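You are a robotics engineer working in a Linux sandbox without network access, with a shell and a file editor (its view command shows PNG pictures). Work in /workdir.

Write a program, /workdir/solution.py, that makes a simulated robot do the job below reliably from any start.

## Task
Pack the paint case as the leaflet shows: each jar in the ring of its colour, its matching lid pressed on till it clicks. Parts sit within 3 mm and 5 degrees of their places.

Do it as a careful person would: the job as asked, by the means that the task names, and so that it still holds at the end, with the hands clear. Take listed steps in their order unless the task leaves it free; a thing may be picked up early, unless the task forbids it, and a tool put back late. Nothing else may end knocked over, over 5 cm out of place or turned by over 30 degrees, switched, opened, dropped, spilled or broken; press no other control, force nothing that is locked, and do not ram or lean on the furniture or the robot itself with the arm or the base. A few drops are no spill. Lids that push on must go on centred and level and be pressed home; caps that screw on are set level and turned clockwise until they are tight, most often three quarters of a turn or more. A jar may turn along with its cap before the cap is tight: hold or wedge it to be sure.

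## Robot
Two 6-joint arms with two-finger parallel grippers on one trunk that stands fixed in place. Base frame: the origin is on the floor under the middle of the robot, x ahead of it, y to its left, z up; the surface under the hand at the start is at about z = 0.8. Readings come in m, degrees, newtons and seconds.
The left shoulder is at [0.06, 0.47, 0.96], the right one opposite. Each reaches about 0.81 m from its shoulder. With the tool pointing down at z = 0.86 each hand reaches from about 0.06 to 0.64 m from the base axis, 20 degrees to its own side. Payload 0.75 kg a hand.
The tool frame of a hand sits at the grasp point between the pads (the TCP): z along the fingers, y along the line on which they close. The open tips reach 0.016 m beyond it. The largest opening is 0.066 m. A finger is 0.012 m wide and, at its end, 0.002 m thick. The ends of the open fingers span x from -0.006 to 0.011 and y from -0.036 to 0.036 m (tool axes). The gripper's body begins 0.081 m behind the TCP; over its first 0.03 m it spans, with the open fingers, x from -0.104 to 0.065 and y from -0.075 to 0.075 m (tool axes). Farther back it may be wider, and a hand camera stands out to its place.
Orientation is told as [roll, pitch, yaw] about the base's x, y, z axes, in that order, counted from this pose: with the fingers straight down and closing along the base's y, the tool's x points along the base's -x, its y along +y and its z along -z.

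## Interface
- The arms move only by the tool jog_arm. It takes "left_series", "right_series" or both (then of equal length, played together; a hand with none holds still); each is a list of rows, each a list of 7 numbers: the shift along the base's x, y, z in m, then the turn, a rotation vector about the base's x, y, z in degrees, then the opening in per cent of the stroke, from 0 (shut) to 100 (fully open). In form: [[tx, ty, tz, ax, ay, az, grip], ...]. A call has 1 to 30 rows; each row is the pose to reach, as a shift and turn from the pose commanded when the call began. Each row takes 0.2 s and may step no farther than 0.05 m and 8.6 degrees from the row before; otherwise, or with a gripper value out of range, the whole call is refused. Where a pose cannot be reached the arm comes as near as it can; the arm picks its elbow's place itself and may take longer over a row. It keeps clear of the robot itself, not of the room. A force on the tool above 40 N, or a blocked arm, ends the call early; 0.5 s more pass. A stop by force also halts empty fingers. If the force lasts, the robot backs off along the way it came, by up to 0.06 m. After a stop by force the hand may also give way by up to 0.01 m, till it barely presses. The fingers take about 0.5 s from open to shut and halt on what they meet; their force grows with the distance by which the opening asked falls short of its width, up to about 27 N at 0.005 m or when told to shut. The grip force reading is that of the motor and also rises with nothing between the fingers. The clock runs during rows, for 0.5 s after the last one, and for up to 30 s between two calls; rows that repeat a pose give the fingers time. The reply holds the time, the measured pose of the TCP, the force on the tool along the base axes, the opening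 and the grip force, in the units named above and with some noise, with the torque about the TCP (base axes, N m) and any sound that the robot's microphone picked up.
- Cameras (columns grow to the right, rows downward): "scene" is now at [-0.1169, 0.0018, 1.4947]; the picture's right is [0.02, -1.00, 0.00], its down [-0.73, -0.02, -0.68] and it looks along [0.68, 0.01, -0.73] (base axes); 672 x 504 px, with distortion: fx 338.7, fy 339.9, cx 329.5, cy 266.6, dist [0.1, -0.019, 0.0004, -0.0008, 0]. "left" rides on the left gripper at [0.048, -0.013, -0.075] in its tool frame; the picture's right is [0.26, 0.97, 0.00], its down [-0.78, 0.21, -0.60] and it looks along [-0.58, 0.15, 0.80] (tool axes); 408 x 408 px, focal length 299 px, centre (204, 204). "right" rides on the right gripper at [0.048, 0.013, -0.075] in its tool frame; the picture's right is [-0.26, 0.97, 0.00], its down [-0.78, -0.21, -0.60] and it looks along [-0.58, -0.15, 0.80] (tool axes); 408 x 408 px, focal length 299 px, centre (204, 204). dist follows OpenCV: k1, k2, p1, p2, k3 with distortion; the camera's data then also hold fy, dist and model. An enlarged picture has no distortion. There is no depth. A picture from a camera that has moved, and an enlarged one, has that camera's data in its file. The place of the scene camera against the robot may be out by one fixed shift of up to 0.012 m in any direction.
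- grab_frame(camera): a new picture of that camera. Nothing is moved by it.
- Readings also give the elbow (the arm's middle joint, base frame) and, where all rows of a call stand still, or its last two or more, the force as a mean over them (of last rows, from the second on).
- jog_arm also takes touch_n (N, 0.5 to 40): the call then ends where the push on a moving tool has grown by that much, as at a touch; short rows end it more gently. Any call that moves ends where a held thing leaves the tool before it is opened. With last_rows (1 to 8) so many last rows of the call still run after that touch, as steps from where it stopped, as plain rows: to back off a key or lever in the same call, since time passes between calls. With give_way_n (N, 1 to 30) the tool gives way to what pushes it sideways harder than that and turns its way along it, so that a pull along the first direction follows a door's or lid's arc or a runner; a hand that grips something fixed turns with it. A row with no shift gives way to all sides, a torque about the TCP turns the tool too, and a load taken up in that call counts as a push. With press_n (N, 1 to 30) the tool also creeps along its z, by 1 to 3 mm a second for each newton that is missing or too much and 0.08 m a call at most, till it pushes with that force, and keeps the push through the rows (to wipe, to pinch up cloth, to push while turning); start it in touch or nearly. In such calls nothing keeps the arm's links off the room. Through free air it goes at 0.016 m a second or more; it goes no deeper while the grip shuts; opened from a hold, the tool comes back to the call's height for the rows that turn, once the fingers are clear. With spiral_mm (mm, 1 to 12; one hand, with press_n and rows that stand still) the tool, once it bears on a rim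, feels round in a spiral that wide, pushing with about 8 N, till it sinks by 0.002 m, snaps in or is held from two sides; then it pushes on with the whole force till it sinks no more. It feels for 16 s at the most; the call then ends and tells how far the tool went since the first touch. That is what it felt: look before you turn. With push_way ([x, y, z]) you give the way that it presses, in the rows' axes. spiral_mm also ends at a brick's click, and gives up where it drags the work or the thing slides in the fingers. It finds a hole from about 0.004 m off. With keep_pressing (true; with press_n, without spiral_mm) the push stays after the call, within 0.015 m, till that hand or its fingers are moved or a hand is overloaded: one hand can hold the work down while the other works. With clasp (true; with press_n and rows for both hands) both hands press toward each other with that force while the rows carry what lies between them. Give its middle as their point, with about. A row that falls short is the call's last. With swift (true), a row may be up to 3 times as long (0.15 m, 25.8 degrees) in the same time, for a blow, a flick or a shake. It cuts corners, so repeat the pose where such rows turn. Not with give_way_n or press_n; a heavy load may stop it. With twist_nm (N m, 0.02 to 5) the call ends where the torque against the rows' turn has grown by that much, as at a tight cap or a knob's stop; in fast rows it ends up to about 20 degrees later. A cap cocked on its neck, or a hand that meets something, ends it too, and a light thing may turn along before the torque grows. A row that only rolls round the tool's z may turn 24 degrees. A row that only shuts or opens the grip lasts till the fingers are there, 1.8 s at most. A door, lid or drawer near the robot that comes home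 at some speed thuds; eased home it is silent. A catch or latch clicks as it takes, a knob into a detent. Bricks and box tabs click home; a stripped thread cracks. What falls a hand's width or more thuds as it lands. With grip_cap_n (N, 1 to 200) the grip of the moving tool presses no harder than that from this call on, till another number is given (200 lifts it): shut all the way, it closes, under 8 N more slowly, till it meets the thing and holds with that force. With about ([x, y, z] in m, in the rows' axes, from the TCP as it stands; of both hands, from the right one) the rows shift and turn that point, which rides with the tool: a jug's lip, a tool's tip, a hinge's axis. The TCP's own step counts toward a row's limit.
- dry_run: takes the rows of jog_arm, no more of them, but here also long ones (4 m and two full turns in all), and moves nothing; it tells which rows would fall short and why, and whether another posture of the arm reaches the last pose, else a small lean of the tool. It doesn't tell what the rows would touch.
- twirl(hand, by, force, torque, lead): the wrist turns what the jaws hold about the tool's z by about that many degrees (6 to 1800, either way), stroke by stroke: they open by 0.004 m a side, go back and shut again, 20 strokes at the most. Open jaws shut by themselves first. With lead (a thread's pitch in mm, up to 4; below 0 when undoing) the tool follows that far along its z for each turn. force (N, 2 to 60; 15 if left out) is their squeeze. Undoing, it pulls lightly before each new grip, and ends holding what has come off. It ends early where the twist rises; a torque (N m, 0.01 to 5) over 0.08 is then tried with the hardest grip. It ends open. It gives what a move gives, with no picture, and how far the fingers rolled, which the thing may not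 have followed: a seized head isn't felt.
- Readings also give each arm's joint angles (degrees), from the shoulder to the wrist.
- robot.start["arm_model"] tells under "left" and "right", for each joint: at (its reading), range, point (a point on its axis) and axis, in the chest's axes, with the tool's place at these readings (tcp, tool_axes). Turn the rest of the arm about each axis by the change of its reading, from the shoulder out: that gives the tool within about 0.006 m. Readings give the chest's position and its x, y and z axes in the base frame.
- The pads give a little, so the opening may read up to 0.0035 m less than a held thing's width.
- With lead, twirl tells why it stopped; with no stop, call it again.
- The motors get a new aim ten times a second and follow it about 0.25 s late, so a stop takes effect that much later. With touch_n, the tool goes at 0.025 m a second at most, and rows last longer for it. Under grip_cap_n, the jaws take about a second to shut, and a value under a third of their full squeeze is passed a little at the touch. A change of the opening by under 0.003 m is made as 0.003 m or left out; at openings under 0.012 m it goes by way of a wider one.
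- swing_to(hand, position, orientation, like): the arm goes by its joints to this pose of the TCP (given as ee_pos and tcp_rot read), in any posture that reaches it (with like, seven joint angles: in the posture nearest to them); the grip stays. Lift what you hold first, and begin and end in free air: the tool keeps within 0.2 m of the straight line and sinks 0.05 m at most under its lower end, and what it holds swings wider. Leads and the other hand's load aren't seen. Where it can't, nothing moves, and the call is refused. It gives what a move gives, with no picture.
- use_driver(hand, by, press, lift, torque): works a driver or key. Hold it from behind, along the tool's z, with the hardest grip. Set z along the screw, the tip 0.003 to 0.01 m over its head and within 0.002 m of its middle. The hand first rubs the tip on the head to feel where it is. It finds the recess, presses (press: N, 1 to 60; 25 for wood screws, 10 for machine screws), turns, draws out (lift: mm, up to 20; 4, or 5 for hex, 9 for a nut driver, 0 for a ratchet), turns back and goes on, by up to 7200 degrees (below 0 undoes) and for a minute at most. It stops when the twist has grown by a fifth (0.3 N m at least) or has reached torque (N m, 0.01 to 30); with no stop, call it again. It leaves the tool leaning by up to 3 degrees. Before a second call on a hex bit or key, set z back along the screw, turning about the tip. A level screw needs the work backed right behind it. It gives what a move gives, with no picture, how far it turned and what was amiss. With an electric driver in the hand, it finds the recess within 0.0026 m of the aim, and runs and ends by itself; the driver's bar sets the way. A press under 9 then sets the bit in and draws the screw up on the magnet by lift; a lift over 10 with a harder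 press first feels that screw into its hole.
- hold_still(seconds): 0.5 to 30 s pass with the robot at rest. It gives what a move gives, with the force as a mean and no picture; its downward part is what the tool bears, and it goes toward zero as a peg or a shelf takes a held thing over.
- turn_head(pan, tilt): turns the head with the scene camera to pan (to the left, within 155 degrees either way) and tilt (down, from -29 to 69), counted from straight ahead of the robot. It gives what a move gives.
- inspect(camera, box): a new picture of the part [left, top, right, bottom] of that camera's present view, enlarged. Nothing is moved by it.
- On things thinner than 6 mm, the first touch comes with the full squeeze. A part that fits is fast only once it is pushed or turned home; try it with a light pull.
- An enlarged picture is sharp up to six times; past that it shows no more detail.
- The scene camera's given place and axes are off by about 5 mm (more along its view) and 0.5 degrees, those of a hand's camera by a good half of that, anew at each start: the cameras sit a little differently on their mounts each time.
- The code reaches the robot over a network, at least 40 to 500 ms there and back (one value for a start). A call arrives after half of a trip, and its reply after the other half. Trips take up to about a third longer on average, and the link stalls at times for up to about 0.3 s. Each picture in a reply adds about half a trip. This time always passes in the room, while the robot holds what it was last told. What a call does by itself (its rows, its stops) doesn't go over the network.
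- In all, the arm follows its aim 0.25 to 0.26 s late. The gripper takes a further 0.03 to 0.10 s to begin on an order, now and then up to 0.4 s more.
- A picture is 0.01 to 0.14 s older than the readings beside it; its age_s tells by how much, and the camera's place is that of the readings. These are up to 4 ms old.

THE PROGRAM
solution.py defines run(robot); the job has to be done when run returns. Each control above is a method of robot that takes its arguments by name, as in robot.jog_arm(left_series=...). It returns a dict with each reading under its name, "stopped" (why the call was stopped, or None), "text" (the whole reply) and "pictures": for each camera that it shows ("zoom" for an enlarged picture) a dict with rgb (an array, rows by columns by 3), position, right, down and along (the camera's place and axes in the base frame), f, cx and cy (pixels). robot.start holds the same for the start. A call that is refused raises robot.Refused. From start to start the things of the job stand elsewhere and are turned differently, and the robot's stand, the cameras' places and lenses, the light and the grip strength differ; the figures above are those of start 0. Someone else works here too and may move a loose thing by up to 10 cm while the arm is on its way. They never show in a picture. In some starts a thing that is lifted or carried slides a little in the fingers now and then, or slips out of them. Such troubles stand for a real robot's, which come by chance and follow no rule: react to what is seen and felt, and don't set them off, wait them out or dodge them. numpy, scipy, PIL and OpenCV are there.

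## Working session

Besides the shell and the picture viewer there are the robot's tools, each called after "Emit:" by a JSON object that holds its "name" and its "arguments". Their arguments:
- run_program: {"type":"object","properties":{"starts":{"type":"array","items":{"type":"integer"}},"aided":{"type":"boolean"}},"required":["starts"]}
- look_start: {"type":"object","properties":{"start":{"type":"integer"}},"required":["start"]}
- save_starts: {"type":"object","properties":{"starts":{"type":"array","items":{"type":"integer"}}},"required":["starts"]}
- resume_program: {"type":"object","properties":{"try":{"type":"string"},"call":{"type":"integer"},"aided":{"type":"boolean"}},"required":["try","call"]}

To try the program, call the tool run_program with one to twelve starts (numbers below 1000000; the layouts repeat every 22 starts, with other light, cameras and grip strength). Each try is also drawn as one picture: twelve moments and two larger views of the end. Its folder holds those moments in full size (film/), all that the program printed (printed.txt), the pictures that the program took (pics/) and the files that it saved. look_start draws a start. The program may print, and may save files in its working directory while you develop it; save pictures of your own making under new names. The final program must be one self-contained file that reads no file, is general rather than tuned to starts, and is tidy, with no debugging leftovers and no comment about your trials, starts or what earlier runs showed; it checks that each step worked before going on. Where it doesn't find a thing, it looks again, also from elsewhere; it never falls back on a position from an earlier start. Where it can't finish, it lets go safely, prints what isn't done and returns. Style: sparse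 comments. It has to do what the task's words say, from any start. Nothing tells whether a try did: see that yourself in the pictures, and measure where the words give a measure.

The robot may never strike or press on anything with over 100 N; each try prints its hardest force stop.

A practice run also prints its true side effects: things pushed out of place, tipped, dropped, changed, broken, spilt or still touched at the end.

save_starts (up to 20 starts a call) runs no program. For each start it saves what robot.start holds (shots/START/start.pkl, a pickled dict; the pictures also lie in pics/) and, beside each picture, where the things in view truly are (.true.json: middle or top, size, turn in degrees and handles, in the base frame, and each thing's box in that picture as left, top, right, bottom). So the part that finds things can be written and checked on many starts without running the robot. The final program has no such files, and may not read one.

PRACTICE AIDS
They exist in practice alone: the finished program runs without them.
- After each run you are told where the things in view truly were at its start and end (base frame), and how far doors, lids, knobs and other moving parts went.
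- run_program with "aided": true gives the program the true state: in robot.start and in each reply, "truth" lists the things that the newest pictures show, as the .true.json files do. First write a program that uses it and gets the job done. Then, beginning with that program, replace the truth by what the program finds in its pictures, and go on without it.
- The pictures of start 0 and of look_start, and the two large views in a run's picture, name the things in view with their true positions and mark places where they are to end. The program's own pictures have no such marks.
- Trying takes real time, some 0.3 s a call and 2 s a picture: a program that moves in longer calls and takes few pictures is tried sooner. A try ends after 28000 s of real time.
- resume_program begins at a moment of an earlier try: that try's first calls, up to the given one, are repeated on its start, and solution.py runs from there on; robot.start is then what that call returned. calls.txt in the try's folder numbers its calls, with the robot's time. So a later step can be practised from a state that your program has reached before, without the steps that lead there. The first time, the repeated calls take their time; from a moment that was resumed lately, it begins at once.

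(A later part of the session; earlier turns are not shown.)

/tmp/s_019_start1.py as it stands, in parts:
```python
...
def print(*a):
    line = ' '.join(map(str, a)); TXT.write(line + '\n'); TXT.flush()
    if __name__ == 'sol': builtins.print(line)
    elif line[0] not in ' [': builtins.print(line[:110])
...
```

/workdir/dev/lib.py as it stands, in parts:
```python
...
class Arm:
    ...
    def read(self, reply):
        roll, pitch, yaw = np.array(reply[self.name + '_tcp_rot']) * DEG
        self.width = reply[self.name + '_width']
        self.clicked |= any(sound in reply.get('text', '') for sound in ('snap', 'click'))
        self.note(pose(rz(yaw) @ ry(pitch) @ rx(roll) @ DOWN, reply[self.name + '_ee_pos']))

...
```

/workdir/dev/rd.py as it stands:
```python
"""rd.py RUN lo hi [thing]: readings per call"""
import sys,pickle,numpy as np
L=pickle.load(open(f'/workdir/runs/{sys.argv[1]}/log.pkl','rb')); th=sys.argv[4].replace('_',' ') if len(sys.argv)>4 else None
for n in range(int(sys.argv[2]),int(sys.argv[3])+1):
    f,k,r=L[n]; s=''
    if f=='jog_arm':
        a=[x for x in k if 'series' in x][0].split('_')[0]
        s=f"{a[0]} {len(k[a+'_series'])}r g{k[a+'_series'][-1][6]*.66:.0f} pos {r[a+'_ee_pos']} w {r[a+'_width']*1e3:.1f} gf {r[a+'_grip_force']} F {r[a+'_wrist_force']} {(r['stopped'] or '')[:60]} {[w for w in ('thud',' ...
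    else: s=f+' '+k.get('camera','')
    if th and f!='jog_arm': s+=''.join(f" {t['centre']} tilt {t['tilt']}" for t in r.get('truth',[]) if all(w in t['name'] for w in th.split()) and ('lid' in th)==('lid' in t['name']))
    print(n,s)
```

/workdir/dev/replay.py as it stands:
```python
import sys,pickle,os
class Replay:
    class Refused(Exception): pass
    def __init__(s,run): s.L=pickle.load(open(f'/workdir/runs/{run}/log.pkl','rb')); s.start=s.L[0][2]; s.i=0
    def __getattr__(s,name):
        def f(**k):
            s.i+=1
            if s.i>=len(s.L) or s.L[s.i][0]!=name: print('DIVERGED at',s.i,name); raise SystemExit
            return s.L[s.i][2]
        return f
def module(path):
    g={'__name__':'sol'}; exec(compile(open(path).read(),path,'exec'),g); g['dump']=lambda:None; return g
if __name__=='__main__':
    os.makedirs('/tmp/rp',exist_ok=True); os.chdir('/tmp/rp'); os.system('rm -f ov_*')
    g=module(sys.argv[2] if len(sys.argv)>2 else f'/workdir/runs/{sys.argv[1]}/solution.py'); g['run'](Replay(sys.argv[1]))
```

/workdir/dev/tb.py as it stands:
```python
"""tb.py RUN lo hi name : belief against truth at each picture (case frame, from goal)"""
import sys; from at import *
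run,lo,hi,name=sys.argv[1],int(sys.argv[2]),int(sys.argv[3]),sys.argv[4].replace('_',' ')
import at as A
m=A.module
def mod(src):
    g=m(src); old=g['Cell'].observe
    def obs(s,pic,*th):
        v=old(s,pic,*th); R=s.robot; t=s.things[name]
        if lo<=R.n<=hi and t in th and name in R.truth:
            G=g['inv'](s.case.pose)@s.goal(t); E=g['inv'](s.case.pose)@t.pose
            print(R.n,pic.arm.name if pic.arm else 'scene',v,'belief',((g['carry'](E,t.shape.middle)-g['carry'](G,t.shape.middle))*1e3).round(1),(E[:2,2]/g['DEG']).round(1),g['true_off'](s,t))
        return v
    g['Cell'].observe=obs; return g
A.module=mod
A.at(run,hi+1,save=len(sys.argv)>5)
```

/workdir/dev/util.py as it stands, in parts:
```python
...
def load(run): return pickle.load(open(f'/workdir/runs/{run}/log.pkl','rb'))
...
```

```bash
cd /workdir && for r in runs/022_* runs/023_*; do echo "== $r"; grep -E "(placed|review) (muller|bottle|cup|soap)" $r/log.txt | sed -E 's/ +/ /g' | cut -c1-130 | awk '{k=$3; if ($2=="placed") print; else last[k]=$0} END{for(k in last) print last[k]}' | grep -E "muller"; grep -E "ready muller" $r/log.txt | tail -1 | cut -c1-100; done
```

```text
== runs/022_start11
 [142] placed muller [ 2.27 -1.61 0.39 0.3 -0.76 0. ] true@142 [ 2.44 -1.87 -0. ] tilt 0
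 [170] placed muller [ 0.72 0.17 0.57 -0.28 -1.04 0. ] true@170 [ 1.43 -0.89 -0. ] tilt 0
 [709] review muller [ 1.22 -0.48 1.88 -0.3 -0.26 0. ] true@709 [ 1.41 0.11 -0. ] tilt 0
  [159] ready muller [ 0.44 -2.51 35.22 -0.5  -0.42  0.  ] lean 15
== runs/022_start2
 [113] placed muller [-0.23 0.59 1.61 1.72 1.12 0. ] true@113 [-0.42 -0.62 0. ] tilt 0
 [562] review muller [ 0.57 -0.53 1.55 -0.16 0.01 0. ] true@562 [-0.42 -0.62 -0. ] tilt 0
  [104] ready muller [-0.14 -0.13 41.61 -0.24 -0.23  0.  ] lean 0
== runs/022_start3
 [120] placed muller [-0.75 -1.15 1.04 -0.01 0.07 0. ] true@120 [-0.77 -1.12 -0. ] tilt 0
 [720] review muller [-0.25 -1.42 1.88 -0.18 -0.3 0. ] true@720 [ 0.23 -1.15 -0. ] tilt 0
  [108] ready muller [-1.07  1.27 46.51  0.14  0.34  0.  ] lean 31
== runs/022_start4
 [117] placed muller [-0.09 0.11 1.72 0.37 -0.24 0. ] true@117 [-0.99 0. -0. ] tilt 0
 [815] review muller [ 0.04 0.19 2. 0.12 -0.35 0. ] true@815 [-0.99 0. -0. ] tilt 0
  [109] ready muller [ 0.07  0.72 43.3  -0.06  0.08  0.  ] lean 17
== runs/023_start12
 [193] placed muller [-0.92 -2.12 1.06 1.01 0.39 0. ] true@193 [-1.98 -2.77 -0. ] tilt 0
 [222] placed muller [ 0.47 -1.88 1.49 1.19 0.03 0. ] true@222 [-0.02 -3.19 -0. ] tilt 0
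 [247] placed muller [-0.23 -0.47 1.29 0.75 -0.03 0. ] true@247 [-0.58 -1.02 -0. ] tilt 0
 [1058] review muller [-0.02 -0.92 1.82 -0.24 -0.25 0. ] true@1058 [ 0.39 -1.23 -0. ] tilt 0
  [239] ready muller [-0.75  0.03 44.    0.07  0.16  0.  ] lean 8
== runs/023_start13
 [125] placed muller [ 0.13 -0.63 0.9 -0.01 -0.01 0. ] true@125 [ 0.27 -0.15 -0. ] tilt 0
 [651] review muller [ 0.4 -0.65 1.65 -0.32 -0.3 0. ] true@651 [ 0.27 -0.15 -0. ] tilt 0
  [117] ready muller [ 0.9   0.16 42.71  0.18  0.02  0.  ] lean 16
== runs/023_start15
 [133] placed muller [ 0.07 -1.52 1.22 0.96 0.68 0. ] true@133 [ 1.01 -2. 0. ] tilt 0
 [586] review muller [ 0.74 -2.13 1.91 0.16 -0.21 0. ] true@586 [ 1.01 -2. -0. ] tilt 0
  [108] ready muller [-0.36  1.32 43.68  0.24  0.27  0.  ] lean 40
== runs/023_start16
 [141] placed muller [ 1.46 -0.05 1.89 1.14 0.31 0. ] true@141 [ 2.43 -0.87 -0. ] tilt 0
 [717] review muller [ 1.59 -0.52 2.04 -0.45 -0.01 0. ] true@717 [ 2.41 0.13 -0. ] tilt 0
  [133] ready muller [-1.35 -0.03 43.43 -0.03 -0.04  0.  ] lean 1
== runs/023_start17
 [147] placed muller [ 2.16 -0.5 0.63 -0.79 0.04 0. ] true@147 [ 2.61 -1.12 -0. ] tilt 0
 [323] placed muller [-0.74 -0.24 -2.44 -1.04 -0.83 0. ] true@323 [ 0.59 -2.09 -0. ] tilt 0
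 [703] review muller [ 0.47 -0.54 -0.16 -0.62 -0.31 0. ] true@703 [ 0.59 -2.09 -0. ] tilt 0
  [308] ready muller [ 0.57  0.05 45.86  0.09  0.07  0.  ] lean 16
== runs/023_start19
 [118] placed muller [-0.12 0.06 1.28 0.31 0.22 0. ] true@118 [ 0.63 -0.09 -0. ] tilt 0
 [685] review muller [ 0.21 0.13 1.65 0.32 -0.24 0. ] true@685 [-0.37 -0.07 0. ] tilt 0
  [110] ready muller [-0.23  1.26 42.42  0.17 -0.    0.  ] lean 16
```

```bash
cd /workdir && ls runs/023_start12 | head -20; cat dev/at.py; cat dev/opt.py dev/dbg.py
```

```text
calls.txt
film
film.png
log.pkl
log.txt
pics
printed.txt
solution.py
"""replay a run with its own program up to call N and give the packer:  g,P=at(run,N)"""
import sys,os,pickle
from replay import Replay,module
class Stop(BaseException): pass
def at(run,n,src=None,quiet=True,save=0):
    os.makedirs('/tmp/rp',exist_ok=True); os.chdir('/tmp/rp')
    g=module(src or f'/workdir/runs/{run}/solution.py'); g['SAVE'][0]=save
    if quiet: g['print']=lambda *a:None
    R=Replay(run); box={}
    class Cut(Replay):
        def __init__(s): s.__dict__.update(R.__dict__)
        def __getattr__(s,name):
            f=Replay.__getattr__(s,name)
            def h(**k):
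                if s.i>=n: raise Stop
                return f(**k)
            return h
    init=g['Packer'].__init__
    def new(s,robot): box['P']=s; init(s,robot)
    g['Packer'].__init__=new
    try: g['run'](Cut())
    except Stop: pass
    return g,box['P']
VERB[0]=1; SAVE[0]=0
VERB[0]=2; SAVE[0]=1
```

```bash
cd /workdir && grep -E "muller" runs/023_start16/log.txt | cut -c1-150 | head -20; cd dev && python3 tb.py 023_start16 118 141 muller 1 2>&1 | tail -20; python3 rd.py 023_start16 130 141 muller 2>&1 | tail -14 | cut -c1-200
```

```text
[116] fetch muller right cost 0.0 lean 0 pinch [ 0.  0. 58.] tilt 0 stops 1 t=281 clock=188
  [123] grasp muller [ 0.34  0.33  0.17 -0.04 -0.    0.05] lean 0 z 0.8074
  [126] deliver muller cost 0.0 stop 0 w 27.1 
  [133] ready muller [-1.35 -0.03 43.43 -0.03 -0.04  0.  ] lean 1
  [134] peck muller 40 ok [ 0.24 -0.23 36.27 -0.03 -0.05  0.  ]
  [138] sunk muller [0.73 0.47 2.45 0.3  0.05 0.  ] true@138 [ 1.43 -0.89 -0.  ] tilt 1
  [141] placed muller [ 1.46 -0.05  1.89  1.14  0.31  0.  ] true@141 [ 2.43 -0.87 -0.  ] tilt 0
  [236] review muller [ 1.57 -0.23  1.7  -0.01  0.07  0.  ] true@236 [ 2.41  0.13 -0.  ] tilt 0
  [717] review muller [ 1.59 -0.52  2.04 -0.45 -0.01  0.  ] true@717 [ 2.41  0.13 -0.  ] tilt 0
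118 right [True] belief [344.4  94.4  -1.7] [-0.3 -0.7] true@118 [352.85  92.26  -1.  ] tilt 0
120 right [True] belief [344.3  94.5  -1.5] [-0.3 -0.5] true@120 [352.85  92.26  -1.  ] tilt 0
126 right [True] belief [345.2  96.1  42.2] [1.3 1.7] true@126 [352.85  92.26  43.  ] tilt 0
128 right [True, True] belief [ 4.7  0.6 51.6] [-0.2  0.3] true@128 [ 5.42 -0.82 51.  ] tilt 1
129 scene [True, True] belief [ 5.3  0.5 52.6] [0.1 0.1] true@129 [ 5.42 -0.82 51.  ] tilt 1
131 right [True, True] belief [-0.9 -1.2 43.8] [-0.1 -0.1] true@131 [-0.56 -1.92 43.  ] tilt 1
132 scene [True, True] belief [-0.6 -1.3 44.2] [ 0.1 -0.2] true@132 [-0.56 -1.92 43.  ] tilt 1
141 right [True, True] belief [ 1.7 -0.8  1.9] [ 0.3 -1.1] true@141 [ 2.43 -0.87 -0.  ] tilt 0
130 r 7r g18 pos [0.373, -0.1313, 0.9219] w 27.1 gf 25.0 F [1.3, 0.9, 3.2]  
131 grab_frame right [0.374, -0.138, 0.888] tilt 1
132 inspect scene [0.374, -0.138, 0.888] tilt 1
133 r 7r g18 pos [0.3745, -0.1306, 0.921] w 27.1 gf 24.6 F [0.2, 0.9, 3.6]  
134 r 3r g18 pos [0.3743, -0.1322, 0.9138] w 27.1 gf 24.7 F [-0.8, 1.0, 2.9]  
135 r 6r g18 pos [0.3747, -0.1332, 0.8997] w 27.1 gf 24.6 F [0.8, 0.9, 3.7]  
136 r 6r g18 pos [0.3746, -0.1332, 0.8854] w 27.1 gf 25.1 F [0.2, 0.6, 2.4]  
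137 r 3r g18 pos [0.3742, -0.1332, 0.8801] w 27.1 gf 24.8 F [0.5, 0.1, 3.1]  
138 r 2r g18 pos [0.3746, -0.1329, 0.8797] w 27.1 gf 25.0 F [0.3, -0.8, 6.8]  
139 r 2r g37 pos [0.3743, -0.1329, 0.8769] w 37.0 gf 0.0 F [1.1, 0.9, 3.1]  
140 r 9r g37 pos [0.3749, -0.1292, 0.9283] w 37.0 gf 0.0 F [2.0, 2.2, -5.8]  
141 grab_frame right [0.375, -0.141, 0.845] tilt 0
```

```bash
cd /workdir && for t in muller bottle cup soap; do echo "== $t"; for r in runs/022_* runs/023_*; do grep -E "(sunk|placed|ready) $t" $r/log.txt | python3 -c "
import sys,re
L=sys.stdin.read().splitlines()
def nums(s): return [list(map(float,x.split())) for x in re.findall(r'\[([-\d\. e]+)\]',s)][1:]
lean=0;n=0
for i,l in enumerate(L):
    if 'ready' in l: lean=l.split()[-1];n=0
    if 'sunk' in l: n+=1
    if 'placed' in l:
        a=nums(L[i-1]);b=nums(l)
        try: print('${r#runs/}'.ljust(12),'lean',lean.rjust(2),'n',n,'sunk bel %5.1f %5.1f z%5.1f tilt %4.1f %4.1f'%tuple(a[0][:5]),'true %5.1f %5.1f'%tuple(a[1][:2]),L[i-1].split()[-1],'| placed bel %5.1f %5.1f'%tuple(b[0][:2]),'true %5.1f %5.1f'%tuple(b[1][:2]))
        except Exception as e: pass
"; done; done
```

```text
== muller
022_start11  lean 17 n 3 sunk bel   1.0  -0.0 z  1.6 tilt  0.4  0.0 true   2.4  -0.9 2 | placed bel   2.3  -1.6 true   2.4  -1.9
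022_start11  lean 15 n 2 sunk bel   0.1   0.5 z  1.1 tilt  0.4  0.3 true   1.4  -0.9 0 | placed bel   0.7   0.2 true   1.4  -0.9
022_start2   lean  0 n 1 sunk bel  -0.5   0.0 z  1.8 tilt  0.0  0.5 true  -0.4  -0.6 0 | placed bel  -0.2   0.6 true  -0.4  -0.6
022_start3   lean 31 n 2 sunk bel  -0.7  -0.6 z  1.2 tilt  0.1  0.3 true  -1.7  -0.1 1 | placed bel  -0.8  -1.1 true  -0.8  -1.1
022_start4   lean 17 n 1 sunk bel  -0.7   0.3 z  1.5 tilt  0.2  0.2 true   0.0   0.0 0 | placed bel  -0.1   0.1 true  -1.0   0.0
023_start12  lean  1 n 3 sunk bel  -1.0  -0.5 z  1.3 tilt  0.1  0.2 true  -2.0  -2.8 0 | placed bel  -0.9  -2.1 true  -2.0  -2.8
023_start12  lean  8 n 2 sunk bel  -0.2  -0.6 z  1.8 tilt  0.3  0.3 true  -0.8  -2.0 1 | placed bel   0.5  -1.9 true  -0.0  -3.2
023_start12  lean  8 n 1 sunk bel  -0.5   0.6 z  1.6 tilt  0.2  0.2 true  -0.6  -1.0 0 | placed bel  -0.2  -0.5 true  -0.6  -1.0
023_start13  lean 16 n 1 sunk bel   0.3   0.3 z  1.3 tilt  0.3  0.0 true   0.3  -0.1 0 | placed bel   0.1  -0.6 true   0.3  -0.1
023_start15  lean 40 n 5 sunk bel   0.3  -0.9 z  0.9 tilt  0.5  0.4 true   0.0  -2.0 0 | placed bel   0.1  -1.5 true   1.0  -2.0
023_start16  lean  1 n 1 sunk bel   0.7   0.5 z  2.5 tilt  0.3  0.1 true   1.4  -0.9 1 | placed bel   1.5  -0.1 true   2.4  -0.9
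023_start17  lean 16 n 2 sunk bel   0.6   0.3 z  1.9 tilt  0.3  0.1 true   1.6  -1.1 2 | placed bel   2.2  -0.5 true   2.6  -1.1
023_start17  lean 16 n 2 sunk bel  -0.4  -1.1 z -4.8 tilt -0.0  0.3 true   0.6  -2.1 1 | placed bel  -0.7  -0.2 true   0.6  -2.1
023_start19  lean 16 n 1 sunk bel  -0.3   0.0 z  1.3 tilt  0.0 -0.0 true   0.6  -0.1 0 | placed bel  -0.1   0.1 true   0.6  -0.1
== bottle
022_start11  lean  8 n 4 sunk bel   0.1  -0.2 z  0.7 tilt  0.2 -0.0 true   0.4   1.2 0 | placed bel   0.6   0.0 true   0.4   1.2
022_start2   lean  1 n 1 sunk bel  -0.4  -0.6 z  0.9 tilt  0.1  0.2 true  -0.4   0.2 0 | placed bel   0.8  -0.6 true  -0.4   0.2
022_start3   lean 17 n 1 sunk bel  -1.0   0.8 z  0.8 tilt  0.2  0.3 true   0.3   0.7 1 | placed bel  -0.8   0.1 true   0.3  -0.3
022_start4   lean  8 n 1 sunk bel  -0.5   0.2 z  0.5 tilt  0.2  0.1 true   0.0  -0.0 0 | placed bel   0.5  -0.3 true   0.0   0.0
023_start12  lean  1 n 1 sunk bel  -1.2   0.8 z  0.9 tilt  0.4  0.4 true  -1.0   0.2 1 | placed bel  -0.4  -0.3 true  -1.2  -0.8
023_start13  lean  0 n 1 sunk bel  -0.8   0.2 z  0.5 tilt  0.3  0.2 true  -0.7   0.7 0 | placed bel  -0.4  -0.0 true   0.3   0.7
023_start15  lean 34 n 2 sunk bel  -0.0   0.2 z  0.0 tilt  0.4  0.1 true   1.0  -1.0 0 | placed bel  -0.4  -0.4 true   1.0  -1.0
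023_start16  lean  1 n 1 sunk bel  -0.4  -0.1 z  1.1 tilt -0.1  0.2 true   1.4   0.2 0 | placed bel   0.4  -0.4 true   0.4  -0.8
023_start17  lean  8 n 1 sunk bel   0.5   0.3 z  1.1 tilt  0.1 -0.1 true   0.6  -0.2 1 | placed bel   1.8  -0.5 true   1.6  -0.2
023_start19  lean  8 n 1 sunk bel   0.2   0.6 z -0.3 tilt -0.1  0.5 true   1.6  -0.2 1 | placed bel   0.9  -0.4 true   1.6  -0.2
== cup
022_start11  lean 40 n 1 sunk bel  -0.7  -0.2 z  0.8 tilt  0.2  0.1 true  -0.4  -0.9 1 | placed bel  -0.8  -0.4 true  -0.4  -0.9
022_start2   lean 68 n 1 sunk bel  -0.6   0.8 z  2.0 tilt  0.3 -0.1 true  -0.4   1.1 0 | placed bel  -0.5   0.7 true  -0.4   1.1
022_start3   lean 16 n 1 sunk bel   0.3   0.3 z  1.5 tilt  0.1  0.1 true  -0.2   0.8 0 | placed bel   0.4   0.5 true  -0.2   0.8
022_start4   lean  0 n 2 sunk bel   0.7   0.0 z  1.1 tilt -0.1 -0.3 true   1.0   0.0 0 | placed bel   1.1  -0.1 true   1.0  -0.0
023_start12  lean  1 n 1 sunk bel  -0.7   0.6 z  1.4 tilt -0.1  0.1 true  -0.8   0.5 0 | placed bel  -0.7   0.4 true  -1.0  -0.5
023_start13  lean  8 n 2 sunk bel   1.1   0.1 z  1.1 tilt  0.1 -0.0 true   1.8   0.8 0 | placed bel   0.7  -0.3 true   1.8   0.8
023_start15  lean 25 n 2 sunk bel  -0.1  -0.2 z  1.6 tilt  0.0  0.3 true   1.0  -1.0 1 | placed bel   1.2  -1.4 true   1.0  -1.0
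023_start16  lean  8 n 1 sunk bel  -0.1   0.9 z  1.5 tilt  0.3  0.4 true   0.6   0.1 0 | placed bel  -0.3   2.6 true   0.6   0.1
023_start17  lean  8 n 4 sunk bel   0.2  -1.1 z  1.2 tilt -0.1 -0.1 true   0.4  -1.1 1 | placed bel   1.3  -1.2 true   1.4  -1.1
023_start19  lean  0 n 1 sunk bel  -0.3   0.0 z  0.9 tilt  0.0 -0.1 true   0.4  -0.1 0 | placed bel  -0.3   0.2 true   0.4  -0.1
== soap
022_start11  lean  0 n 3 sunk bel   0.4  -0.8 z  0.3 tilt  0.5 -0.0 true   0.6  -0.8 0 | placed bel   0.7  -0.9 true   0.6  -0.8
022_start2   lean  1 n 1 sunk bel  -0.4  -0.1 z  0.6 tilt  0.1  0.3 true  -0.2   1.0 0 | placed bel   0.2   0.2 true  -0.2   1.0
022_start3   lean  7 n 1 sunk bel   0.6  -0.2 z  0.8 tilt -0.2 -0.1 true   0.9   0.6 0 | placed bel   1.0   0.1 true   0.9   0.6
022_start4   lean  1 n 4 sunk bel  -0.1  -0.2 z  0.3 tilt  0.2 -0.0 true  -0.0   0.0 0 | placed bel   0.6  -0.5 true  -0.0   0.0
023_start12  lean  0 n 5 sunk bel   0.2  -0.5 z  0.3 tilt -0.1 -0.0 true  -0.9  -1.4 0 | placed bel   0.2  -1.1 true  -0.9  -1.4
023_start13  lean  8 n 2 sunk bel   0.4  -0.1 z  0.6 tilt  0.1  0.0 true   0.9   0.6 0 | placed bel   0.5  -0.1 true   0.9   0.6
023_start15  lean 16 n 1 sunk bel   0.1  -0.4 z  0.1 tilt -0.1  0.2 true  -0.0  -1.0 0 | placed bel  -0.7  -0.5 true  -0.0  -1.0
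023_start16  lean  0 n 4 sunk bel   0.5  -0.4 z  0.8 tilt -0.3 -0.1 true   1.6  -0.8 1 | placed bel   1.7  -1.2 true   1.7  -1.8
023_start17  lean  0 n 2 sunk bel   0.9  -0.2 z  0.3 tilt  0.1  0.1 true   1.4  -0.2 0 | placed bel   1.5  -0.4 true   1.4  -0.2
023_start19  lean  1 n 1 sunk bel   0.6   0.2 z  0.5 tilt  0.0 -0.0 true   0.4  -0.2 0 | placed bel   0.6   0.1 true   0.4  -1.2
```

```bash
cd /tmp/rp && python3 -c "
import cv2,numpy as np
ims=[cv2.imread(f'ov_{n:04d}.jpg') for n in (118,120,131,141)]
cv2.imwrite('/tmp/m.jpg',np.vstack([np.hstack(ims[:2]),np.hstack(ims[2:])]))"; python3 - <<'E'
import pickle
L=pickle.load(open('/workdir/runs/023_start16/log.pkl','rb'))
for t in L[141][2]['truth']:
    if 'muller' in t['name'] or 'case' in t['name']: print(t)
E
```

```text
{'name': 'beech paint case', 'centre': [0.342, -0.076, 0.817], 'size': [0.32, 0.15, 0.035], 'yaw': -91.0, 'tilt': 0, 'foot_top_z': [0.8, 0.835]}
{'name': 'teal stone muller', 'centre': [0.375, -0.141, 0.845], 'size': [0.045, 0.045, 0.072], 'yaw': 113.0, 'tilt': 0, 'foot_top_z': [0.809, 0.881]}
```

View /tmp/m.jpg

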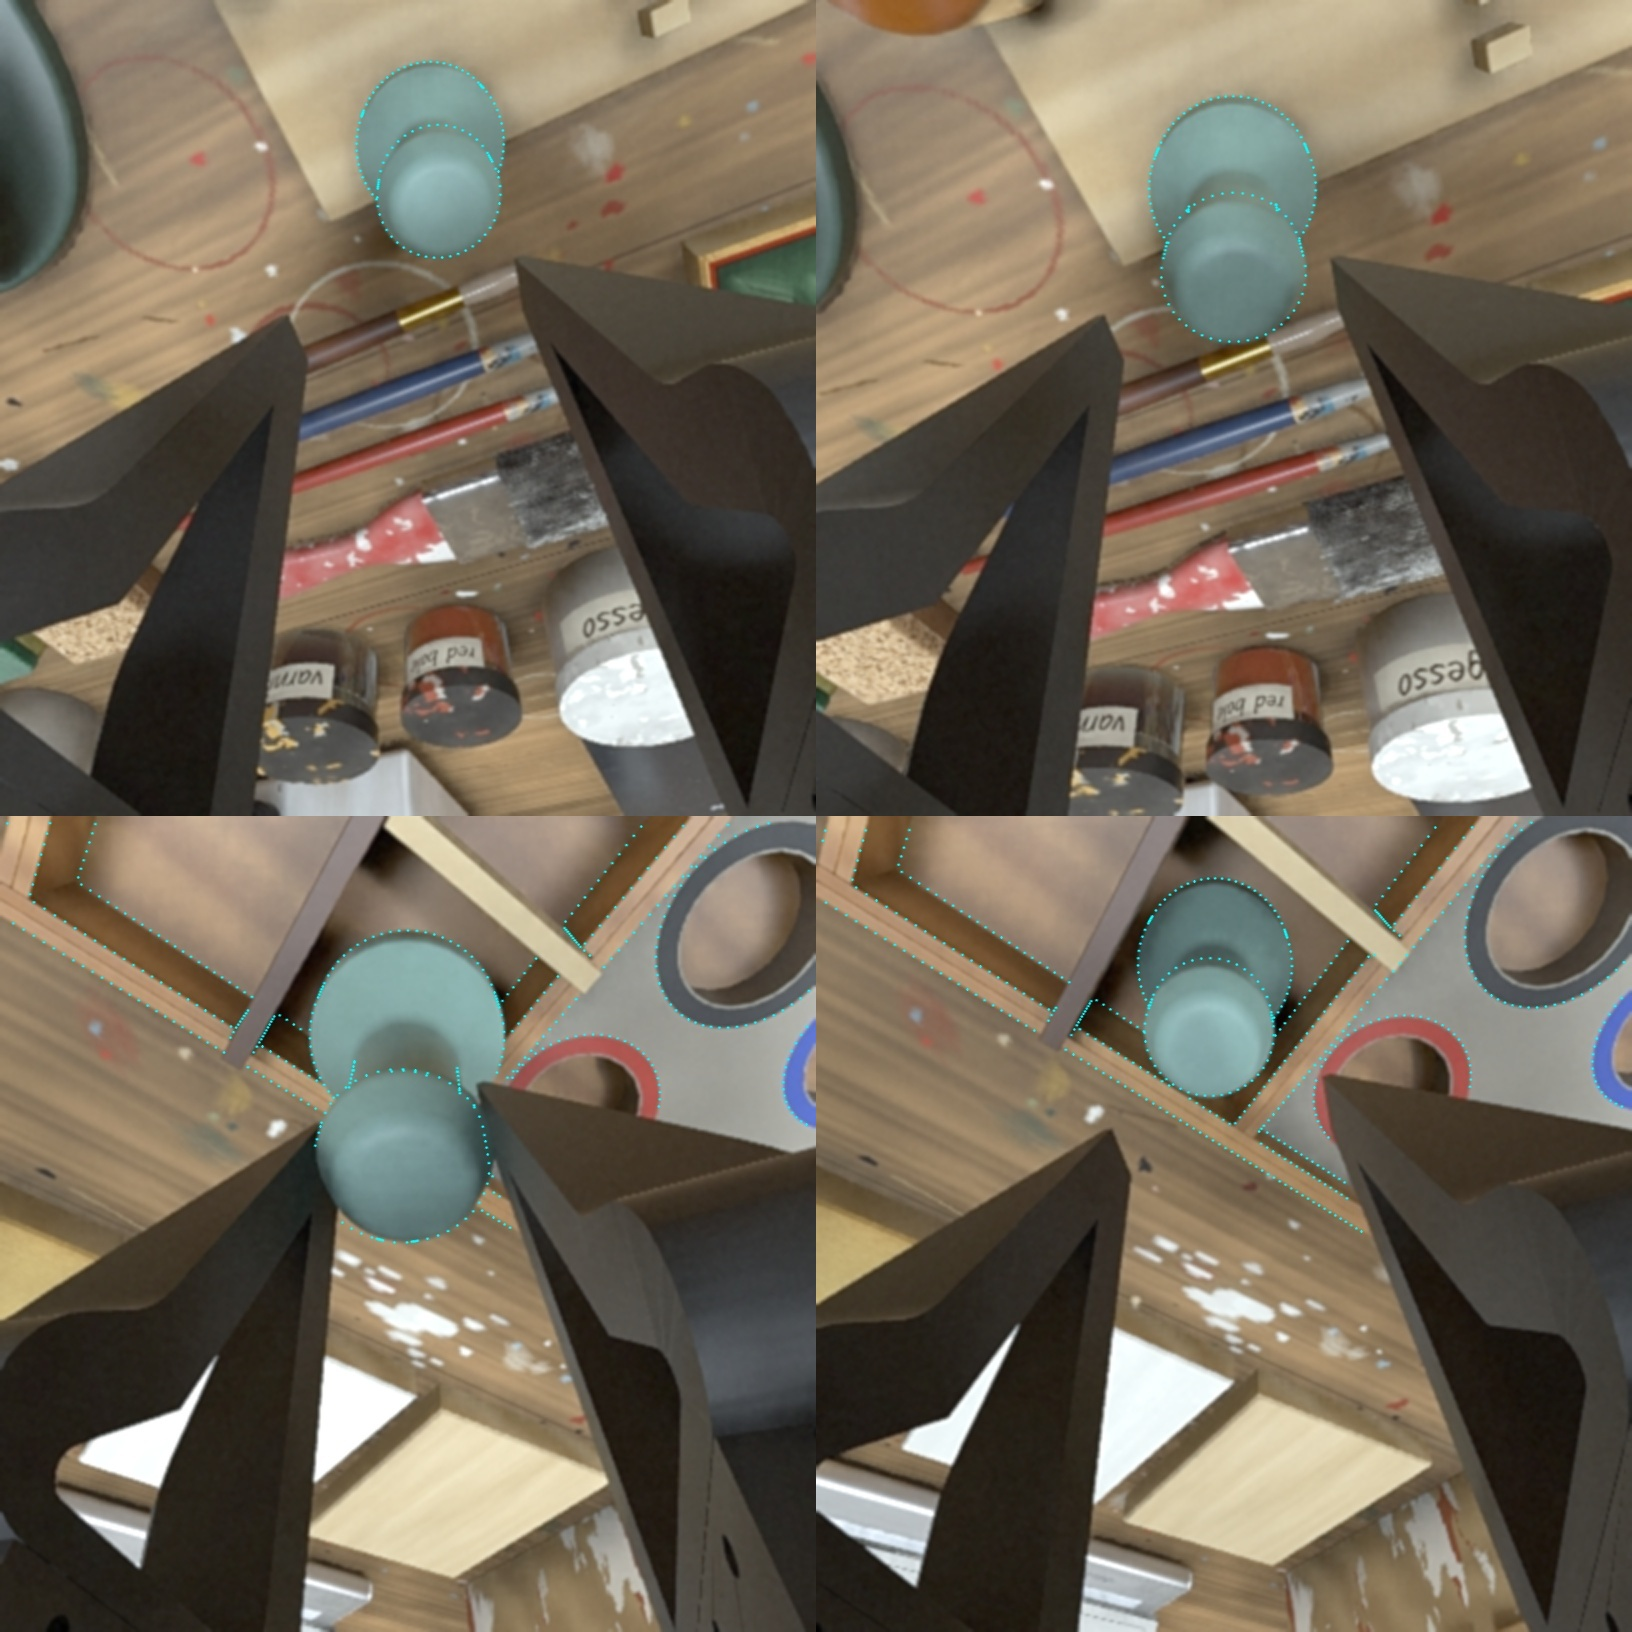

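```bash
cd /workdir && grep -E "divider" runs/023_start12/log.txt | grep -v -E "review|share" | cut -c1-150 | head -70
```

```text
[24] fetch pale divider right cost 0.1 lean 0 pinch [-25.   0.  28.] tilt 0 stops 1 t=159 clock=72
  [32] grasp pale divider [-0.11  0.7   0.23  0.14 -0.16  0.43] lean 0 z 0.8076
  [35] deliver pale divider cost 0.0 stop 0 w 4.7 
  [42] ready pale divider [-0.2  -0.15 28.25  0.05 -0.01  0.11] lean 0
  [43] peck pale divider 26 ok [-0.16 -0.12 22.1   0.07 -0.04  0.13]
  [45] ends pale divider [-2.51 -2.55] [-0.68 -1.03 23.47 -0.06 -0.02  0.24]
  [49] sunk pale divider [ 0.32 -0.42  1.49  0.12 -0.03  0.03] true@49 [ 1.15  0.44 -0.  ] tilt 0
  [52] placed pale divider [ 1.23  0.24  0.93 -0.26 -0.83 -0.15] true@52 [ 1.15  0.44 -0.  ] tilt 0
[52] fetch dark divider right cost 0.1 lean 0 pinch [-33.   0.  28.] tilt 1 stops 1 t=194 clock=110
  [59] grasp dark divider [-0.14  0.21  0.31  0.   -0.02  0.2 ] lean 0 z 0.8098
  [62] deliver dark divider cost 0.0 stop 0 w 4.7 
  [69] ready dark divider [-0.22  0.36 42.68  0.03 -0.12  0.2 ] lean 2
  [70] peck dark divider 40 ok [-0.25 -0.5  35.46 -0.26 -0.15  0.04]
  [72] peck dark divider 26 ok [-0.38 -0.12 23.48  0.08  0.29 -0.28]
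  [74] ends dark divider [-5.72  0.77] [ 0.4   1.22 23.52  2.62  0.34 -1.1 ]
  [79] ready dark divider [ 0.06 -0.01 42.71 -0.11 -0.16  0.21] lean 5
  [80] peck dark divider 40 ok [ 0.3  -0.55 36.38 -0.09 -0.18  0.22]
  [82] peck dark divider 26 ok [-0.31 -0.58 23.1  -0.15  0.28  0.12]
  [84] ends dark divider [-2.98 -2.69] [-0.27 -0.45 23.17  0.09  0.33  0.19]
  [85] peck dark divider 20 STUCK [-0.5   0.82 20.08  0.4   0.52  0.1 ]
  [87] peck dark divider 20 STUCK [-0.29 -0.59 20.13  0.09  0.22  0.06]
  [89] peck dark divider 20 STUCK [-0.13  0.39 19.71  0.48  0.11 -0.07]
  [91] peck dark divider 20 STUCK [-0.14 -0.77 20.11  0.28  0.32  0.03]
  [93] peck dark divider 20 STUCK [ 0.07  0.06 20.62  0.38  0.23  0.05]
  [95] peck dark divider 20 STUCK [-0.1   0.17 20.26  0.19  0.25  0.18]
  [100] ready dark divider [ 3.45  0.83 43.48  0.06 -0.08 -0.09] lean 7
  [101] peck dark divider 40 ok [ 3.69  0.45 36.14 -0.03 -0.01 -0.19]
  [103] peck dark divider 26 STUCK [ 2.79  1.19 27.28  0.41  0.27  0.01]
  [108] ready dark divider [ 1.52 -0.68 43.3  -0.1   0.08  0.05] lean 5
  [109] peck dark divider 40 ok [ 3.08 -0.17 35.13  0.03 -0.15  0.04]
  [111] peck dark divider 26 STUCK [ 2.1   0.09 27.89  0.44  0.21 -0.13]
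  [116] ready dark divider [ 0.91 -0.79 42.76 -0.24 -0.05  0.23] lean 4
  [117] peck dark divider 40 ok [ 1.28 -1.19 36.88 -0.12  0.02  0.12]
  [119] peck dark divider 26 STUCK [ 1.3   0.59 25.8   0.31  0.28  0.02]
  [124] ready dark divider [ 0.64 -1.33 42.62  0.06 -0.04  0.32] lean 1
  [125] peck dark divider 40 ok [ 0.17 -2.01 36.13 -0.24  0.02  0.17]
  [127] peck dark divider 26 STUCK [ 0.1  -0.3  24.81  0.31  0.38  0.15]
  [132] ready dark divider [-1.66 -1.08 43.11  0.27 -0.13  0.37] lean 1
  [133] peck dark divider 40 ok [-0.63 -1.66 36.49 -0.02 -0.17  0.11]
  [135] peck dark divider 26 STUCK [-0.94 -1.27 25.16 -0.07 -0.02  0.08]
  [140] ready dark divider [ 1.03 -1.63 42.79 -0.32  0.28 -0.09] lean 1
  [141] peck dark divider 40 STUCK [ 0.46 -1.   41.53  0.18  0.25 -0.17]
  [146] ready dark divider [-1.2  -0.98 43.04  0.03 -0.01 -0.15] lean 2
  [147] peck dark divider 40 ok [-1.21 -0.67 36.91  0.28  0.08  0.14]
  [149] peck dark divider 26 ok [-0.13 -0.56 22.03 -0.16  0.11  0.  ]
  [151] ends dark divider [-3.61 -4.1 ] [-0.07 -0.74 22.15 -0.23  0.21  0.02]
  [152] peck dark divider 20 ok [ 0.2  -0.32 15.82 -0.32 -0.13 -0.15]
  [154] ends dark divider [-3.86 -4.6 ] [-0.08 -0.54 15.77 -0.33  0.1  -0.06]
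  [157] sunk dark divider [-0.49  0.27  0.27 -0.16  0.11  0.05] true@157 [-0.13  0.56 -0.  ] tilt 0
  [160] placed dark divider [-0.17  0.25  0.74 -0.27 -0.14 -0.14] true@160 [-0.13  0.56  0.  ] tilt 0
```

```bash
cd /workdir && for r in runs/0*; do [ -f $r/log.txt ] && awk -v r=${r#runs/} '/\] fetch/{f=$3" "$4; n++} /left the tool|has slipped/{print r, n, f}' $r/log.txt; done; for r in runs/0*; do [ -f $r/log.txt ] && grep -h "\] grasp " $r/log.txt; done | awk '{k=$4; if (k ~ /^\[/) k="tool"; c[k]++} END{for(k in c) print k,c[k]}'
```

```text
019_start1 14 green jar
021_start4 14 white jar
022_start3 12 yellow jar
022_start3 13 yellow jar
022_start3 16 black jar
022_start4 12 black jar
023_start12 12 black jar
023_start12 15 green jar
023_start17 1 pale divider
023_start17 8 soap right
jar 110
divider 32
lid 93
tool 83
```

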